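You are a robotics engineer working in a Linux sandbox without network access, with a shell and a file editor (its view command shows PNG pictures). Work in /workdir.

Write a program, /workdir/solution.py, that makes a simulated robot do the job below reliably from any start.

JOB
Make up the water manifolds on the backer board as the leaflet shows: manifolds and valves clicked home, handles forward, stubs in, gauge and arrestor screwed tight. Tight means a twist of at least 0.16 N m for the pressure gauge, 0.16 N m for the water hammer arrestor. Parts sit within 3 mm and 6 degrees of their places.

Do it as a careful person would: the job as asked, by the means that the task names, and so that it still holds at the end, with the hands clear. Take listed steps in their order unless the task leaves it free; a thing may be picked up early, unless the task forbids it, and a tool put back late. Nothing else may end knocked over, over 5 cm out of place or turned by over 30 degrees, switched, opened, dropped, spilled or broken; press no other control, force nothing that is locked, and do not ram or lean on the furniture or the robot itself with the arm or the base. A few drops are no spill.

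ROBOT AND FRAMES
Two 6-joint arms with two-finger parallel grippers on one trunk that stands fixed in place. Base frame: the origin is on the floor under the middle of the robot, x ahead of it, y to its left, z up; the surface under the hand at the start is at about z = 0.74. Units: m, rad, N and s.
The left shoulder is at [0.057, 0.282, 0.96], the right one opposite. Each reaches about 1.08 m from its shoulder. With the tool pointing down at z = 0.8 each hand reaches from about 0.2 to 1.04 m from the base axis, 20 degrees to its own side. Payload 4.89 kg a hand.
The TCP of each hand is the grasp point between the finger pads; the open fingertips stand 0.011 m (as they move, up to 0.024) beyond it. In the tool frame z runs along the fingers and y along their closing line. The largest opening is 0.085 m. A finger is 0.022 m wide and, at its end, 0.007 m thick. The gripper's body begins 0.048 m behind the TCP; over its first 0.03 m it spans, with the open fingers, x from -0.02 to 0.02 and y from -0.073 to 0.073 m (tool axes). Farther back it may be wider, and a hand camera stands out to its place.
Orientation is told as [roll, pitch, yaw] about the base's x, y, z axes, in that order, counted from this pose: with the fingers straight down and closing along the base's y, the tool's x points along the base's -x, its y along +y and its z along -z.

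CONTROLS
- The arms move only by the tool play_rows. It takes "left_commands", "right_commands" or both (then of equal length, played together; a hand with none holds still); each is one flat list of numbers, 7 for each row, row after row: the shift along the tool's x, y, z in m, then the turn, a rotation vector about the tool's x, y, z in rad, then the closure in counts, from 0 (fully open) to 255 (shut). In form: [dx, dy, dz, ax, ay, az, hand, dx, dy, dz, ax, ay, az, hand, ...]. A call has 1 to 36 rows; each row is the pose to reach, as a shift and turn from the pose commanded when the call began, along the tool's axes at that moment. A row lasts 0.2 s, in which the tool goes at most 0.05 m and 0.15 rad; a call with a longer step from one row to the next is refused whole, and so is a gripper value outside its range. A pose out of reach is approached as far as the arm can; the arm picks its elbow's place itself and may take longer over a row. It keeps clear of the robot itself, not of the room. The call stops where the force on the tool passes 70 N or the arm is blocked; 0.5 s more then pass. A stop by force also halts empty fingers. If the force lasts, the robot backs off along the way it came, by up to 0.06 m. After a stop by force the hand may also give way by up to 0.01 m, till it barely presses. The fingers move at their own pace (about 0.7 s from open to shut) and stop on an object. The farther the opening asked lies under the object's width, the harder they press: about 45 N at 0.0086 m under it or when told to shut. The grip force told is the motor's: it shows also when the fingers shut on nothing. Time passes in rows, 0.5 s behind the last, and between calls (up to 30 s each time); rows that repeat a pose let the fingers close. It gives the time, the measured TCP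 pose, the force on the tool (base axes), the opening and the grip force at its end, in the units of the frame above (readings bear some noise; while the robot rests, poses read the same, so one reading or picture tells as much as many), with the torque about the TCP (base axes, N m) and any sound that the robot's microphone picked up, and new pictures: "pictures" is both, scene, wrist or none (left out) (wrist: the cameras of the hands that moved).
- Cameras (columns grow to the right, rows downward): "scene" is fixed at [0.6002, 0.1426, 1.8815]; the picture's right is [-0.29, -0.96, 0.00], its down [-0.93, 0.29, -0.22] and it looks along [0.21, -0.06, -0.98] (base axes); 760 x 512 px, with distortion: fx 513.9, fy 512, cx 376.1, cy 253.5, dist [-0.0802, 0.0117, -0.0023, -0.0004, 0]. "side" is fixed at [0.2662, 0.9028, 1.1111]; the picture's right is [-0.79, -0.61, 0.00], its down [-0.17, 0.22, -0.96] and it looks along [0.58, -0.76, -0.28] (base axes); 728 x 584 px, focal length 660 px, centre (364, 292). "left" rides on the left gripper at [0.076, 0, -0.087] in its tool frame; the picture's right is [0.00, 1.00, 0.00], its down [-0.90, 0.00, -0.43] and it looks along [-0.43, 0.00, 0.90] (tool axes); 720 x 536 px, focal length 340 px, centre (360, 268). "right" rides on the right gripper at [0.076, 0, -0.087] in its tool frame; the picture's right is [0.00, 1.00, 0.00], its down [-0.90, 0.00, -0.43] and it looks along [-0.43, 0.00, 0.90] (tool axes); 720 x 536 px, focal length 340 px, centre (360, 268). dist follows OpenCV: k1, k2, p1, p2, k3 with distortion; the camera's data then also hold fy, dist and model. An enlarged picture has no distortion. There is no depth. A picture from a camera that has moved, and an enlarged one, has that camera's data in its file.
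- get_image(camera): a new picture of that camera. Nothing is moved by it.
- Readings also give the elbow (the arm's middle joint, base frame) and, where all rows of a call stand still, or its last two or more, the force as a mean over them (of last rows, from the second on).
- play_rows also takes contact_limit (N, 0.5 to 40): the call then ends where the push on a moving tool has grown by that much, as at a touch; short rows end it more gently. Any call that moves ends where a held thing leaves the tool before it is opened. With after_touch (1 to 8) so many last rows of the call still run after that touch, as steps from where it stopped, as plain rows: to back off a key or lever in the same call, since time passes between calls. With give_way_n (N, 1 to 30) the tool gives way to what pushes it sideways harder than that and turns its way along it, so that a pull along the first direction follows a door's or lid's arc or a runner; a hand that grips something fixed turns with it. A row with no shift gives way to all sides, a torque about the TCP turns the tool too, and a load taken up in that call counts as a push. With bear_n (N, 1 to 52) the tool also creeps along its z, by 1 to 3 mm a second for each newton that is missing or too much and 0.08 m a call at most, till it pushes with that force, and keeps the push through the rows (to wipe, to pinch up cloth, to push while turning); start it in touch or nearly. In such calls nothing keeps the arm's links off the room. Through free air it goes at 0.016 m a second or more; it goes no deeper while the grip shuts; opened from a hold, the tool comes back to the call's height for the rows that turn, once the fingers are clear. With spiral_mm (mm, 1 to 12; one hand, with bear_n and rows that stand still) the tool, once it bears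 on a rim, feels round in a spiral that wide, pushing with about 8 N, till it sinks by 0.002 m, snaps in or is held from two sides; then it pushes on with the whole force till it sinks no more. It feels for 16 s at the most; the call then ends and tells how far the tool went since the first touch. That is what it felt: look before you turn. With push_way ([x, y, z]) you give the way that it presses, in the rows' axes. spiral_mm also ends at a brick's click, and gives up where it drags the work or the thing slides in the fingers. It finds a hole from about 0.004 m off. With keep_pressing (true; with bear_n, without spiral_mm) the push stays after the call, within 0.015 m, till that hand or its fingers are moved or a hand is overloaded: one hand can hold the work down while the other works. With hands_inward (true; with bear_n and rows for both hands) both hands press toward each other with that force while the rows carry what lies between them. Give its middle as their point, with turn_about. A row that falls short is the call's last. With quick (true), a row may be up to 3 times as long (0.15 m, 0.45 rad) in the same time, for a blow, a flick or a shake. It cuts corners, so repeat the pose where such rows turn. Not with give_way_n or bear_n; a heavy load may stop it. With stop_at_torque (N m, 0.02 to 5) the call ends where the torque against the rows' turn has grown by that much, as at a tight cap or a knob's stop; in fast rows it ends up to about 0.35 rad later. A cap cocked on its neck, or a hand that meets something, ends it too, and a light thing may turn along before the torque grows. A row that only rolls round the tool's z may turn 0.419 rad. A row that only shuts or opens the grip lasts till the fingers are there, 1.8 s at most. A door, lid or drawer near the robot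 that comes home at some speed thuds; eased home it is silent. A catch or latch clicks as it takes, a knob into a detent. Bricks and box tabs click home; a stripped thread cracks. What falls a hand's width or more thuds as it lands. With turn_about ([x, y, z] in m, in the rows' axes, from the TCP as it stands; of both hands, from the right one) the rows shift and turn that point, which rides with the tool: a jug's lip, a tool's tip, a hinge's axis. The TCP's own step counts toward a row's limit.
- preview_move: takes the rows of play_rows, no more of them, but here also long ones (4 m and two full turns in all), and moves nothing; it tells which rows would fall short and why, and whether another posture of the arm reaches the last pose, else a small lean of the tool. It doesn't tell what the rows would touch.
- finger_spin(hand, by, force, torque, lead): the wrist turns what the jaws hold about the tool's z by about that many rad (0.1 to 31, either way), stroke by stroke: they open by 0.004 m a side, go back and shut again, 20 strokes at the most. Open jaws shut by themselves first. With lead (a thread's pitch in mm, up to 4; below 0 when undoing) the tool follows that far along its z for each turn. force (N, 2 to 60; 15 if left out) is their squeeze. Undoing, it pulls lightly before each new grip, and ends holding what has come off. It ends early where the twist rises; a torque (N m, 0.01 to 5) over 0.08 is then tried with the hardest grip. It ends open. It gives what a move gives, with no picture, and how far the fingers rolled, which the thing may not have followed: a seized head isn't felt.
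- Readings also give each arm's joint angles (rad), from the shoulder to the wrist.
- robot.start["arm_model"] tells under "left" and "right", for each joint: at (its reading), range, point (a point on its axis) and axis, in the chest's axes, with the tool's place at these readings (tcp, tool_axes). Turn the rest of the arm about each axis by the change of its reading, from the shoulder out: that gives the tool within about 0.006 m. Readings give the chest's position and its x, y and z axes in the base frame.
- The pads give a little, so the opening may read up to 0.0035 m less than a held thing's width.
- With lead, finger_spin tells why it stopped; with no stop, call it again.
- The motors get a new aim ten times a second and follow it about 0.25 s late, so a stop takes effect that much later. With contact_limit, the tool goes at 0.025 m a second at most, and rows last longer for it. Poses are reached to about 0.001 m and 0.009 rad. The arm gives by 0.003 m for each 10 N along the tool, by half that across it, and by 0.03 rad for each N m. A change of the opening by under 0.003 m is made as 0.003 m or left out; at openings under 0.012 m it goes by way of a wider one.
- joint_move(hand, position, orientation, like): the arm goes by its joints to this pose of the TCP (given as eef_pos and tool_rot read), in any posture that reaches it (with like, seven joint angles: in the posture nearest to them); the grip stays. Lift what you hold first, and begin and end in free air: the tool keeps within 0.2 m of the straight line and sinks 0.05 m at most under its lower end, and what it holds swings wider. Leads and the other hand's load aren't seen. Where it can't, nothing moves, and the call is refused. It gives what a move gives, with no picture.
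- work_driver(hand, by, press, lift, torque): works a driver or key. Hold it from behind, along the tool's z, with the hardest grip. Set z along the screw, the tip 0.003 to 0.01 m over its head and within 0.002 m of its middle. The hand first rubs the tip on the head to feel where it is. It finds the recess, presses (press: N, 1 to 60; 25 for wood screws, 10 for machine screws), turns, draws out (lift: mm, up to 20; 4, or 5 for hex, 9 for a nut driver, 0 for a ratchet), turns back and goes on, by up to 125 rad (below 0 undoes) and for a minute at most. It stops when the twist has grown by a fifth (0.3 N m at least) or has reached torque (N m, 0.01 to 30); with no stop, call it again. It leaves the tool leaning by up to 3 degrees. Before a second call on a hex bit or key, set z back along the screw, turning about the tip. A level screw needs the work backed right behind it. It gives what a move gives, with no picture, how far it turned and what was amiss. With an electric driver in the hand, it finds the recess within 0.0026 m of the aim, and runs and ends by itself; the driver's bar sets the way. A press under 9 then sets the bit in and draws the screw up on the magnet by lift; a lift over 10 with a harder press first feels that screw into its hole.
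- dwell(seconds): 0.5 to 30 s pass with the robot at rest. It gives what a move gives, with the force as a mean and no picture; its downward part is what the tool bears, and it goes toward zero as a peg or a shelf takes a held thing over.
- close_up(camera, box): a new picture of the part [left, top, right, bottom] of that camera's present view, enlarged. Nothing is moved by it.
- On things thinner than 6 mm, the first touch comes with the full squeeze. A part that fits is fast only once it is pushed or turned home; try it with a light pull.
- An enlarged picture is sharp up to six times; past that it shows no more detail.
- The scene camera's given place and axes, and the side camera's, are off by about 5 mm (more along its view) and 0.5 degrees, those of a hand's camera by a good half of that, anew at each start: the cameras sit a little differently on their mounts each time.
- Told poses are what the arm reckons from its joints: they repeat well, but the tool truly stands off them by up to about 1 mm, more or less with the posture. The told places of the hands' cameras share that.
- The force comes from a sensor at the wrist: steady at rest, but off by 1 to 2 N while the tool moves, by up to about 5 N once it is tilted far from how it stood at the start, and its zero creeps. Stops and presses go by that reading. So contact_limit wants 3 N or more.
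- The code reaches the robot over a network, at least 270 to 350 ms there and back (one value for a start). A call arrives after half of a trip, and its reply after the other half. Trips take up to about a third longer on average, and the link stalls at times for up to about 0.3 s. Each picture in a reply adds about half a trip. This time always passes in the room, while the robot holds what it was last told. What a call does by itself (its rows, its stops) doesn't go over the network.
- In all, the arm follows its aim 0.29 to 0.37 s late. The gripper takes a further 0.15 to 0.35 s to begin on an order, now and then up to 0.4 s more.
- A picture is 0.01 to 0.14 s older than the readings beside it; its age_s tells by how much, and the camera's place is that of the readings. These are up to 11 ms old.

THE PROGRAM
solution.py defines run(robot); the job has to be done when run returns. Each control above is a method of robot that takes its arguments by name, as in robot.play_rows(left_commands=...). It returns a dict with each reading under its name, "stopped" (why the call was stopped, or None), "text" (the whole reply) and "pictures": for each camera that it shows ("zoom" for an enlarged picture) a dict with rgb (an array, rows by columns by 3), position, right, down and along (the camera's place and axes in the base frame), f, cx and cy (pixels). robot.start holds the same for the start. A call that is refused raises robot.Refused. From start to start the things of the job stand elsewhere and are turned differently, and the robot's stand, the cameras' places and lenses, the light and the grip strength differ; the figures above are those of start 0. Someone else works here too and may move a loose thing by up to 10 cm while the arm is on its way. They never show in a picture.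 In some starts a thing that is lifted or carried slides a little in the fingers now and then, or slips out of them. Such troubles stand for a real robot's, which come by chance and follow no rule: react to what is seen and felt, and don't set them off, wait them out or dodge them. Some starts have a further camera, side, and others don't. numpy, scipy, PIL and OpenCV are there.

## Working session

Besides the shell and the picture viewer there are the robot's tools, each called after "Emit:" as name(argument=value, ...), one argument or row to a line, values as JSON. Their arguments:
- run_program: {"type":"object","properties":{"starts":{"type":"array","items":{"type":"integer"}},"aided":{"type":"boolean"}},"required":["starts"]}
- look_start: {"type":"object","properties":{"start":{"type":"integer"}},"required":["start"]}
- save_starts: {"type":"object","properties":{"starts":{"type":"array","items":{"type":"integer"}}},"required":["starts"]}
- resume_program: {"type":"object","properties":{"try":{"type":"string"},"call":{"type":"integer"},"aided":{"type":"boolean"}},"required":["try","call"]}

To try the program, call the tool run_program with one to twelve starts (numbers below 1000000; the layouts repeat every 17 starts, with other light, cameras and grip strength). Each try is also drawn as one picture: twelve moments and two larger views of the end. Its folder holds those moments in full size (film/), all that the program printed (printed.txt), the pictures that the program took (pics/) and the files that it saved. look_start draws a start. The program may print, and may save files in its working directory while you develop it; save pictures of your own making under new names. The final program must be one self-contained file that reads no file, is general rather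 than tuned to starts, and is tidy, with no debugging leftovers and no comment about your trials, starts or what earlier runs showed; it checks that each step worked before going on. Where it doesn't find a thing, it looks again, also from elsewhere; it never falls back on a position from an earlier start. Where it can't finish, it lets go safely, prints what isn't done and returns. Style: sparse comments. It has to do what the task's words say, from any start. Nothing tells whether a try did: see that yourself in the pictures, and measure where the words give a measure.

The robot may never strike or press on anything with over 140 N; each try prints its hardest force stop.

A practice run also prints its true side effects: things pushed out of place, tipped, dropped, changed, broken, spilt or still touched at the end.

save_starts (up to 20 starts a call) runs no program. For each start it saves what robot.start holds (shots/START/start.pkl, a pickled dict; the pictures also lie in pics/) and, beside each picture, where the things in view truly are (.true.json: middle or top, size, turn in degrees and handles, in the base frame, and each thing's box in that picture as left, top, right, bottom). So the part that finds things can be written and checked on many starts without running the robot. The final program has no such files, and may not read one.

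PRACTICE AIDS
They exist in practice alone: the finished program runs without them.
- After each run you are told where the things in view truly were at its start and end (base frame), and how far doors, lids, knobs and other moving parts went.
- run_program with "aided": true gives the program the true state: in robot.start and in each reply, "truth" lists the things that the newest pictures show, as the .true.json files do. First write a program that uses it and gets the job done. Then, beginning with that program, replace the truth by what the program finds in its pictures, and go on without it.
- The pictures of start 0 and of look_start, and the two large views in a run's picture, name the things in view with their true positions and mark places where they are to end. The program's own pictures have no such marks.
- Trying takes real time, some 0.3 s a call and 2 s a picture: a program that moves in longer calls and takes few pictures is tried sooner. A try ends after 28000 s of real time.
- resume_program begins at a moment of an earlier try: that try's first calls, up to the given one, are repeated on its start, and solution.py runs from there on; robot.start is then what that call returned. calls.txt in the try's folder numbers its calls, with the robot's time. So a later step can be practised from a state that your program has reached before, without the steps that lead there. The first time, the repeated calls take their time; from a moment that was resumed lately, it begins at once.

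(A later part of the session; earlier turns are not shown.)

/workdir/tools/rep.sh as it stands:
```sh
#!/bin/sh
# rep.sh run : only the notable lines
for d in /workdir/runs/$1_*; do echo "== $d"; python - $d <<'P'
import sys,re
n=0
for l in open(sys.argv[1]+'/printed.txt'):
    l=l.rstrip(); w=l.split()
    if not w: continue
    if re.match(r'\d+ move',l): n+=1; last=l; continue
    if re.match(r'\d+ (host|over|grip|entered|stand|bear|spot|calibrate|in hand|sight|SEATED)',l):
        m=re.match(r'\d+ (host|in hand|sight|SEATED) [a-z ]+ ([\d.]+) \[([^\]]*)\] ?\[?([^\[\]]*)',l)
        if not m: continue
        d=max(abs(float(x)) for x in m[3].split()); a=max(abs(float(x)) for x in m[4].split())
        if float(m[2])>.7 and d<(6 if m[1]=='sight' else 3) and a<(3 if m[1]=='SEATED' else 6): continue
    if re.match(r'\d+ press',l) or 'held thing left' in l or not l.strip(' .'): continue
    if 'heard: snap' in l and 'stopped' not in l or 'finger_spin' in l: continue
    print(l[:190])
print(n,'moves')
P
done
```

```bash
cd /workdir && sh tools/rep.sh 029 2>&1 | tail -80
```

```text
== /workdir/runs/029_start89
6 survey [] [] [1]
471 screwed 13.39 18.62 the twist at the wrist rose to the torque asked for
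616 screwed 18.1 18.34 the twist at the wrist rose to the torque asked for
651 SETBACK the cold valve sits badly in the hand
670 survey [] [] [43]
1099 sight hot valve 0.9654 [0.52 2.19 0.64] 13.71 [94]
1129 sight hot valve 0.9613 [-0.05  1.71  1.51] 15.09 [97]
1214 REVIEW
1519 REVIEW
Done.
28 moves
== /workdir/runs/029_start90
7 survey [] ['hot stub', 'hot stub'] [1]
87 sweep [ 0.65 -0.27] [] [2]
282  wide 0.7036 [0.28 2.12 0.  ] [24]
450 screwed 14.88 18.71 the twist at the wrist rose to the torque asked for
588 screwed 19.89 18.85 the twist at the wrist rose to the torque asked for
997 SETBACK the hot valve slipped out
1001 survey ['hot valve'] [] [85]
1060 sight hot valve 0.9327 [ 0.44  1.83 -1.71] 9.367 [93]
1137 REVIEW
1449 REVIEW
Done.
26 moves
== /workdir/runs/029_start91
6 survey [] [] [1]
159 in hand hot manifold 0.7302 [-0.39 -0.83  3.5 ] [ 1.23  3.04 -0.36] [10]
195 in hand hot manifold 0.3796 [17.2  -1.15 15.21] [-0.34 79.14  1.09] [13]
195 SETBACK the hot manifold cannot be made out in the hand
208 sight hot manifold 0.5225 [-15.13  -4.91   0.1 ] 5.309 [14]
208  wide 0.887 [ -1.05  -3.65 -14.62] [15]
216 survey [] [] [16]
241 SETBACK the hot manifold was not between the fingers
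245 survey ['hot manifold'] [] [18]
277 in hand hot manifold 0.8375 [-5.71 -0.69  5.8 ] [  0.27 -21.22   0.01] [20]
507 screwed 13.89 18.47 the twist at the wrist rose to the torque asked for
682 screwed 19.08 18.67 the twist at the wrist rose to the torque asked for
1054 sight hot valve 0.9515 [ 1.6   0.18 -2.6 ] 10.2 [89]
1128 sight hot valve 0.9317 [ 2.3  -2.83  1.16] 14.75 [99]
1210 REVIEW
1517 REVIEW
Done.
29 moves
== /workdir/runs/029_start92
7 survey [] [] [1]
274 in hand hot manifold 0.8841 [0.14 0.15 4.57] [0.27 0.23 0.16] [18]
475 screwed 14.13 18.57 the twist at the wrist rose to the torque asked for
619 screwed 19.33 18.55 the twist at the wrist rose to the torque asked for
652 in hand cold valve 0.6847 [ 1.39  0.38 -0.55] [ 1.29  0.42 -0.63] [41]
826 SETBACK the cold valve slipped out
831 survey ['cold valve'] [] [61]
847 sight cold valve 0.8874 [ 2.6   0.03 -2.85] 9.997 [62]
870 SETBACK the cold valve slipped out
876 survey ['cold valve'] [] [64]
1108 in hand cold valve 0.8784 [-0.57  0.12  3.18] [-0.14 -2.15  0.29] [86]
1253 sight hot valve 0.9393 [ 1.15  3.34 -2.08] 19.19 [103]
1332 REVIEW
1648 REVIEW
Done.
31 moves
== /workdir/runs/029_start93
6 survey [] ['cold manifold', 'hot stub', 'hot stub'] [1]
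92 sweep [0.82 0.05] ['hot stub', 'hot stub'] [2]
102 sweep [ 0.64 -0.26] [] [3]
467 screwed 15.08 18.48 the twist at the wrist rose to the torque asked for
604 screwed 19.15 18.78 the twist at the wrist rose to the torque asked for
663 SETBACK the cold valve slipped out
668 survey ['cold valve'] [] [45]
782 host cold manifold 0.6651 [-0.26  0.31 -0.01] [-0.    0.    0.09] [59]
880 host cold manifold 0.6915 [-0.39  0.3  -0.01] [-0.    0.    0.02] [71]
963 host cold manifold 0.6898 [-0.45  0.01 -0.01] [ 0.    0.   -0.09] [79]
966 host cold manifold 0.6265 [-0.7   0.24 -0.02] [ 0.    0.   -0.13] [81]
994 sight hot valve 0.955 [-3.83  1.29 -1.54] 9.111 [83]
1013 SETBACK the hot valve slipped out
1017 survey ['hot valve'] [] [84]
1181 REVIEW
1474 REVIEW
Done.
27 moves
```

```bash
cd /workdir; ls; ls runs 2>/dev/null | tail
```

```text
__pycache__
exp
keep
mk
pics
runs
shots
solution.py
src
start0
tmp
tools
028_start84
028_start85
029_start86
029_start87
029_start88
029_start89
029_start90
029_start91
029_start92
029_start93
```

```bash
cd /workdir && python tools/tidy.py && wc -l solution.py && diff solution.py keep/tidy_b.py && echo same && sed -n 1,420p solution.py
```

```text
unused in refine {'loose'}
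once: []
2197 lines
2197 solution.py
same
"""Makes up the water supply board: manifolds, gauge and arrestor, valves, pipe stubs."""
import collections
import functools
import itertools

import cv2
import numpy as np
from scipy import ndimage
from scipy.spatial import ConvexHull
from scipy.spatial.transform import Rotation

MM = 0.001
DEG = np.pi / 180
EX, EY, EZ = np.eye(3)
DOWN = np.diag([-1.0, 1.0, -1.0, 1.0])
inv = np.linalg.inv
norm = np.linalg.norm


class Setback(Exception):
    """A step did not work; it may be tried again."""


class Stuck(Setback):
    """A step cannot be done as things stand."""


class Blocked(Setback):
    """A hand cannot get to where it is wanted."""


class Lost(Setback):
    """A thing is not where it should be."""

    def __init__(self, thing, how='is not where it was'):
        super().__init__(f'the {thing.name} {how}')
        self.thing, self.place = thing, thing.middle


# ---------------------------------------------------------------- poses

def unit(v):
    v = np.asarray(v, float)
    return v / np.maximum(norm(v, axis=-1, keepdims=True), 1e-12)


def pose(axes, place):
    axes, place = np.asarray(axes, float), np.asarray(place, float)
    T = np.zeros(np.broadcast_shapes(axes.shape[:-2], place.shape[:-1]) + (4, 4))
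    T[..., :3, :3], T[..., :3, 3], T[..., 3, 3] = axes, place, 1
    return T


def shift(v):
    return pose(np.eye(3), v)


def spin(vector):
    vector = np.asarray(vector, float)
    axes = Rotation.from_rotvec(vector.reshape(-1, 3)).as_matrix()
    return pose(axes.reshape(vector.shape[:-1] + (3, 3)), np.zeros(3))


def turn(axis, angle):
    return spin(np.multiply.outer(angle, axis))


def rotvec(T):
    return Rotation.from_matrix(T[..., :3, :3]).as_rotvec()


def apply(T, points):
    points = np.asarray(points, float)
    if points.ndim == 1:
        return T[..., :3, :3] @ points + T[..., :3, 3]
    return points @ np.swapaxes(T[..., :3, :3], -1, -2) + T[..., None, :3, 3]


def about(point, T):
    return shift(point) @ T @ shift(-np.asarray(point))


def swing(a, b):
    """The shortest turn that takes direction a to direction b."""
    axis = np.cross(a, b)
    return spin(unit(axis) * np.arctan2(norm(axis), np.dot(a, b)))


def between(A, B, share):
    share = np.asarray(share, float)[..., None]
    T = A @ spin(share * rotvec(inv(A) @ B))
    T[..., :3, 3] = A[:3, 3] + share * (B[:3, 3] - A[:3, 3])
    return T


def gap(A, B):
    return norm(A[:3, 3] - B[:3, 3]), norm(rotvec(inv(A) @ B))


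def lean(T):
    return np.arccos(np.clip(T[..., 2, 2], -1, 1))


# ---------------------------------------------------------------- shapes (sizes in mm)

WOOD, RED, BLUE, BRASS, COPPER, BLACK, WHITE, UNKNOWN = range(8)


def box(x, y, z, bevel=0.0):
    corners = np.array(list(itertools.product(x, y, z)), float)
    inward = np.sign(corners.mean(0) - corners) * bevel
    return np.vstack([corners + inward * (1 - axis) for axis in np.eye(3)]) * MM


def lathe(*profile, sides=24, at=(0, 0, 0), axis=EZ):
    angle = np.arange(sides) * 2 * np.pi / sides
    rings = [np.c_[r * np.cos(angle), r * np.sin(angle), np.full(sides, z)] for r, z in profile]
    return (apply(swing(EZ, axis), np.vstack(rings)) + at) * MM


BEARINGS = unit(np.array([way for way in itertools.product(range(-2, 3), repeat=3) if 2 in np.abs(way)]))


class Shape:
    """A union of convex solids, with sample points on its faces and edges."""

    def __init__(self, solids, spacing=3):
        self.stuff = np.array([stuff for _, stuff in solids])
        self.planes, self.balls, corners, edges, faces = [], [], [], [], []
        for k, (points, _) in enumerate(solids):
            hull = ConvexHull(points)
            middle = (points.min(0) + points.max(0)) / 2
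            self.planes.append(np.unique(hull.equations.round(7), axis=0))
            self.balls.append((middle, norm(points - middle, axis=1).max()))
            corners.append(points[hull.vertices])
            edges += [(*row, k) for row in self.sample_edges(hull, spacing * MM)]
            faces += [(*row, k) for row in self.sample_faces(hull, spacing * MM)]
        self.solids, self.corners = corners, np.vstack(corners)
        self.middle = (self.corners.min(0) + self.corners.max(0)) / 2
        self.radius = norm(self.corners - self.middle, axis=1).max()
        self.edge_at, self.edge_way, self.edge_sides, self.edge_solid = map(np.array, zip(*edges))
        at, normal, solid = map(np.array, zip(*faces))
        bare = np.random.default_rng(0).permutation(np.flatnonzero(self.distance(at + 0.03 * MM * normal) > 0))
        self.skin, self.skin_normal, self.skin_solid = at[bare], normal[bare], solid[bare]
        self.skin_stuff = self.stuff[self.skin_solid]

    @staticmethod
    def sample_edges(hull, spacing):
        normals = hull.equations[:, :3]
        for i, k in np.argwhere(hull.neighbors > np.arange(len(normals))[:, None]):
            j = hull.neighbors[i, k]
            if normals[i] @ normals[j] < 0.9999:
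                a, b = hull.points[np.delete(hull.simplices[i], k)]
                count = int(norm(b - a) / spacing + 0.65)
                for n in range(count):
                    yield a + (b - a) * (n + 0.5) / count, unit(b - a), normals[[i, j]]

    @staticmethod
    def sample_faces(hull, spacing):
        a, b, c = hull.points[hull.simplices].transpose(1, 0, 2)
        area = np.cumsum(norm(np.cross(b - a, c - a), axis=1)) / 2
        n = np.arange(int(area[-1] / spacing ** 2) + 1) + 0.5
        face = np.searchsorted(area, n / len(n) * area[-1])
        u, v = np.sqrt(n * 0.75488 % 1)[:, None], (n * 0.56984 % 1)[:, None]
        return zip(a[face] * (1 - u) + u * (b[face] * (1 - v) + c[face] * v), hull.equations[face, :3])

    def probes(self):
        """Skin points, 100 for each stuff, and whether the shape leaves them bare towards each bearing."""
        stuffs = [stuff for stuff in np.unique(self.skin_stuff) if stuff != UNKNOWN]
        index = np.array([np.resize(np.flatnonzero(self.skin_stuff == stuff), 100) for stuff in stuffs])
        bare = [self.shows(self.middle + way, self.skin[index.ravel()]) for way in BEARINGS]
        return index, np.reshape(bare, (-1, *index.shape))

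    def shows(self, eye, points):
        """Whether the way from the eye to each point is free of this shape."""
        return self.cast(eye, unit(points - eye))[0] > norm(points - eye, axis=1) - 0.5 * MM

    def distance(self, points):
        return np.min([(points @ p[:, :3].T + p[:, 3]).max(-1) for p in self.planes], axis=0)

    def cast(self, origin, rays):
        """Distance to the first solid along each unit ray, and which solid it is."""
        depth, which = np.full(len(rays), np.inf), np.full(len(rays), -1)
        for k, (planes, (middle, radius)) in enumerate(zip(self.planes, self.balls)):
            to = middle - origin
            near = np.flatnonzero(to @ to - (rays @ to) ** 2 < radius ** 2)
            if len(near):
                slope = rays[near] @ planes[:, :3].T + 1e-12
                t = -(planes[:, :3] @ origin + planes[:, 3]) / slope
                enter, leave = np.where(slope < 0, t, -np.inf).max(1), np.where(slope > 0, t, np.inf).min(1)
                hit = (enter < leave) & (enter > 0) & (enter < depth[near])
                depth[near[hit]], which[near[hit]] = enter[hit], k
        return depth, which


ROW = {BLUE: 50, RED: -50}
LENGTH = {BLUE: 310, RED: 200}
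OUTLETS = {BLUE: (40, 95, 150, 205), RED: (40, 95)}
LEAFLET_LEAN = turn(EX, 62 * DEG)
LEAFLET_INK = ((38, 165, 15, 78), (-145, -65, 25, 55), (-170, -110, 105, 140), (40, 95, 105, 140),
               (-75, -25, 108, 130), (-180, -115, 212, 235), (-85, -20, 220, 240), (-190, 110, 283, 300))
LEAFLET_BLANK = ((-205, -160, 10, 90), (-42, 28, 10, 80), (173, 205, 10, 180), (104, 200, 100, 180),
                 (5, 30, 130, 165), (-75, 30, 72, 84), (120, 200, 280, 302))
INLET_END, CLIP_FLOOR, BOSS_TOP, OUTLET_TOP, STUD_TOP = -155, 26, 34, 56, 46.3
STEM, HANDLE = 1, 2  # among a valve's solids


def board_shape():
    solids = [(box((-190, 190), (-95, 95), (0, 18)), WOOD)]
    for colour, y in ROW.items():
        start, end = INLET_END, INLET_END + LENGTH[colour]
        solids.append((box((start + 30, end - 30), (y - 9, y + 9), (17, 18.1)), colour))
        for x, out in ((start, -1), (end, 1)):
            solids.append((box((x - 20 * out, x + 5 * out), (y - 30, y + 30), (17, 26), 0.6), BLACK))
            solids.append((box((x + out, x + 5 * out), (y - 18, y + 18), (25, 32), 0.6), BLACK))
            for s in (-1, 1):
                solids.append((box((x - 19 * out, x - 3 * out), (y + 15.5 * s, y + 19 * s), (25, 40)), BLACK))
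    return Shape(solids, 6)


def manifold_shape(colour):
    """x runs from the body's inlet end, z from its underside."""
    length = LENGTH[colour]
    solids = [(box((0, length), (-13, 13), (0, 26), 1.6), BRASS),
              (box((length - 80, length - 51), (-13.1, 13.1), (4, 26.1)), colour),
              (lathe((8, -1), (8, 20.6), (6.6, 22), at=(0, 0, 13), axis=-EX), COPPER),
              (lathe((5.7, 33), (5.7, 44.8), (4.7, STUD_TOP), at=(length - 30, 0, 0)), BRASS)]
    for x in OUTLETS[colour]:
        solids.append((lathe((8, 33), (8, 54.6), (6.6, OUTLET_TOP), at=(x, 0, 0)), COPPER))
    for x in (*OUTLETS[colour], length - 30):
        boss = lathe((11.6, 25), (11.6, BOSS_TOP - 1), (10.6, BOSS_TOP), sides=6)
        solids.append((boss[:, [1, 0, 2]] + x * MM * EX, BRASS))
    return Shape(solids, 4)


def valve_shape(colour):
    """The handle is on the side of -y. Both ends look alike, but only the lower one clicks on."""
    solids = [(lathe((12.5, -11.5), (12.5, 11.5)), BRASS),
              (lathe((5, 10), (5, 22), axis=-EY), BRASS),
              (box((-17, 17), (-28.5, -21), (-5.7, 5.7), 3), colour)]
    for s in (-1, 1):
        solids.append((lathe((13.5, 11 * s), (13.5, 32 * s)), colour))
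        solids.append((lathe((8.3, 31 * s), (8.3, 32.05 * s)), UNKNOWN))
    return Shape(solids)


def stub_shape(colour, foot=-45):
    return Shape([(lathe((8, foot), (8, 45)), colour), (lathe((5.8, foot - 0.05), (5.8, 45.05)), colour)])


def gauge_shape():
    return Shape([(lathe((12.1, 0), (12.1, 14), sides=6), BRASS),
                  (lathe((7, 13), (7, 23)), BRASS),
                  (lathe((20.4, 22), (21.6, 23.2), (21.6, 40.6), (20.4, 41.8)), BLACK),
                  (lathe((19.2, 41), (19.2, 42)), WHITE)])


def arrestor_shape():
    return Shape([(lathe((12.15, 0), (12.15, 14.2), sides=6), BRASS),
                  (lathe((10.2, 14.2), (14.15, 24.8), (14.15, 76.2), (10, 84.3)), COPPER)])


def leaflet_shape():
    """The sheet with the prop behind it; y points away from the reader."""
    sheet = apply(LEAFLET_LEAN, box((-212, 212), (0, 310), (-3, 0)))
    return Shape([(np.vstack([sheet, sheet * [1, 1, 0]]), UNKNOWN)], 15)


def fingertip(width):
    """How far the fingertips stand beyond the TCP at this opening."""
    return np.sqrt(0.05715 ** 2 - (width / 2 - 0.005) ** 2) - 0.0327


@functools.cache
def gripper_shape(width):
    tip, half = fingertip(width * MM) / MM, width / 2
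    knuckle = (54 + 0.1 * width, -63 - 0.27 * width)
    solids = [box((-20, 20), (-42, 42), (-100, -60)), box((-20, 20), (-22, 22), (-62, -48)),
              lathe((38, -190), (38, -98), sides=12), box((-56, -28), (-18, 18), (-120, -81)),
              box((62, 96), (-18, 18), (-116, -80)), box((36, 64), (-8, 8), (-124, -100))]
    for s in (-1, 1):
        def block(x, y0, y1, z0, z1):
            return box((-x, x), (s * y0, s * y1), (z0, z1))
        heel = block(14, half + 19, half + 32, tip - 57, tip - 44)
        hinge = block(19.5, half + 1, half + 14, tip - 51, tip - 38)
        solids += [np.vstack([block(8.5, half, half + 7, tip - 1, tip), block(11, half, half + 7, tip - 38, tip - 2.5),
                              block(8, half, half + 13.5, tip - 38, tip - 6)]),
                   np.vstack([hinge, heel]),
                   np.vstack([hinge, block(19.5, 6, 20, -84, -70)]),
                   np.vstack([heel, block(14, knuckle[0] - 6, knuckle[0] + 11, knuckle[1] - 6, knuckle[1] + 6)])]
    return Shape([(points, BLACK) for points in solids], 4)


# ---------------------------------------------------------------- seeing

def ramp(x, low, high):
    return np.clip((x - low) / (high - low), 0, 1)


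def camera_pose(picture):
    axes = np.array([picture[k] for k in ('right', 'down', 'along')]).T
    return pose(Rotation.from_matrix(axes).as_matrix(), picture['position'])


def stitched(pictures, directions, f):
    """One picture from enlargements of a fixed camera; later ones cover earlier ones."""
    low, high = directions.min(0) * f, directions.max(0) * f
    size = (high - low).astype(int)
    rgb, seen = np.zeros((*size[::-1], 3), np.uint8), np.zeros(size[::-1], np.uint8)
    for picture in pictures:
        k = f / picture['f']
        warp = np.c_[k * np.eye(2), -low - 0.5 - k * (np.array([picture['cx'], picture['cy']]) - 0.5)]
        cv2.warpAffine(picture['rgb'], warp, size, rgb, borderMode=cv2.BORDER_TRANSPARENT)
        cv2.warpAffine(np.ones(picture['rgb'].shape[:2], np.uint8), warp, size, seen, borderMode=cv2.BORDER_TRANSPARENT)
    return {**pictures[0], 'rgb': rgb, 'seen': seen, 'f': f, 'cx': -low[0], 'cy': -low[1]}


class View:
    """One undistorted picture. Colours are judged against the bench's tint in that camera."""

    def __init__(self, picture, tint, mount):
        self.told = camera_pose(picture)
        self.frame = self.told @ mount
        self.f, self.centre, self.tint = picture['f'], np.array([picture['cx'], picture['cy']]) - 0.5, tint
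        self.levels = [picture['rgb'].astype(np.float32)]
        for _ in range(4):
            self.levels.append(cv2.pyrDown(self.levels[-1]))
        self.levels[0] = cv2.GaussianBlur(self.levels[0], (0, 0), 0.7)
        self.size = np.array(picture['rgb'].shape[1::-1])
        self.seen = picture.get('seen', np.ones(self.size[::-1], np.uint8))
        self.blockers = []

    @property
    def eye(self):
        return self.frame[:3, 3]

    def project(self, points):
        local = (points - self.eye) @ self.frame[:3, :3]
        return local[..., :2] / np.maximum(local[..., 2:], 1e-3) * self.f + self.centre

    def holds(self, uv, margin=1):
        inside = np.clip(uv, margin, self.size - 1 - margin)
        return (inside == uv).all(-1) & (self.seen[inside[..., 1].astype(int), inside[..., 0].astype(int)] > 0)

    def at_height(self, uv, z):
        rays = np.c_[(uv - self.centre) / self.f, np.ones(len(uv))] @ self.frame[:3, :3].T
        return self.eye + rays * (z - self.eye[2]) / np.minimum(rays[:, 2:], -1e-3)

    def pixel(self, point):
        return max((point - self.eye) @ self.frame[:3, 2], 0.03) / self.f

    def level(self, point, size):
        return int(np.clip(np.log2(size / self.pixel(point)) + 0.3, 0, 4))

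    def colours(self, uv, level=0):
        return cv2.remap(self.levels[level], (uv / 2 ** level).astype(np.float32), None, cv2.INTER_LINEAR,
                         borderMode=cv2.BORDER_REPLICATE)

    def likeness(self, rgb):
        """How much each colour looks like each stuff, from 0 to 1."""
        r, g, b = np.moveaxis(np.log((rgb + 4) / (self.tint + 4)).astype(np.float32), -1, 0)
        hue, strength = np.degrees(np.arctan2(b - g, r - g)), np.hypot(b - g, r - g)
        light = np.exp(np.maximum(np.maximum(r, g), b - 0.2))
        lit, glare = ramp(rgb.max(-1), 12, 28), ramp(rgb[..., :2].min(-1), 235, 250)
        pale = ramp(rgb.max(-1), 150, 240) * (1 + 1.5 * ramp(self.tint[0], 225, 250) * (1 - glare))
        red = ramp(hue, -25, -13) * ramp(hue, 55, 35) * ramp(r - g + 0.09 * pale, 0.16, 0.32) * lit
        blue = ramp(b - r + 0.08 * pale, 0.45, 0.65) * lit
        copper = ramp(hue, -68, -56) * ramp(hue, -11, -23) * ramp(strength, 0.17, 0.32) * lit
        brass = ramp(hue, -52, -64) * ramp(g - b + np.maximum(g - r, 0), 0.17, 0.36) * lit
        plain = 1 - np.maximum(np.maximum(red, blue), np.maximum(copper, brass))
        black = ramp(light, 0.78, 0.5) * plain
        bright = ramp(rgb[..., 2], *np.minimum(self.tint[2] * np.array([1.1, 1.4]), [215, 245]))
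        white = np.maximum(bright, 0.5 * ramp(b - r, 0.15, 0.3) * ramp(light, 0.3, 0.5)) * plain
        red, blue, brass, copper = np.maximum([red, blue, brass, np.maximum(copper, 0.5 * red)], 0.5 * glare)
        return np.stack([plain - black, red, blue, brass, copper, black, white, np.zeros_like(red)], axis=-1)

    def hidden(self, points, blockers):
        covered = np.zeros(len(points), bool)
        for shape, T in [*self.blockers, *blockers]:
            eye, local = apply(inv(T), self.eye), apply(inv(T), points)
            to = shape.middle - eye
            if (to @ to - (unit(local - eye) @ to) ** 2 < shape.radius ** 2).any():
                covered |= ~shape.shows(eye, local)
        return covered


class StuffMap:
    """A coarse map of a view's stuffs, less those that known things account for."""

    def __init__(self, view, near, known=(), size=1.5 * MM):
        level = view.level(near, size)
        self.view, self.scale = view, 2 ** level
        bands = np.array_split(view.levels[level], 16)
        self.map = np.vstack([view.likeness(band).astype(np.float16) for band in bands])
        self.open = view.seen[::self.scale, ::self.scale].copy()
        self.open[[0, -1]] = self.open[:, [0, -1]] = 0
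        unexplained = np.ones((UNKNOWN + 1, *self.open.shape), np.uint8)
        for shape, T in view.blockers:
            for corners in shape.solids:
                self.blank(self.open, apply(T, corners))
        for shape, T in known:
            for corners, stuff in zip(shape.solids, shape.stuff):
                if stuff != WOOD:
                    self.blank(self.open if stuff == UNKNOWN else unexplained[stuff], apply(T, corners))
        self.map *= np.moveaxis(unexplained * self.open, 0, -1)

    def blank(self, mask, corners):
        if ((corners - self.view.eye) @ self.view.frame[:3, 2] > 0.01).all():
            uv = (self.view.project(corners) / self.scale).round().astype(np.int32)
            cv2.fillConvexPoly(mask, cv2.convexHull(uv), 0)
            cv2.polylines(mask, [cv2.convexHull(uv)], True, 0, 3)

    def read(self, points, stuff):
        uv = self.view.project(points)
        u, v = np.moveaxis(np.clip(uv / self.scale + 0.5, 0, np.array(self.open.shape[::-1]) - 1).astype(int), -1, 0)
        return self.map[v, u, stuff].astype(np.float32), self.open[v, u]

    def score(self, shape, poses, count=40):
        """How well the colours suit each pose: each stuff where it belongs, and not just outside."""
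```

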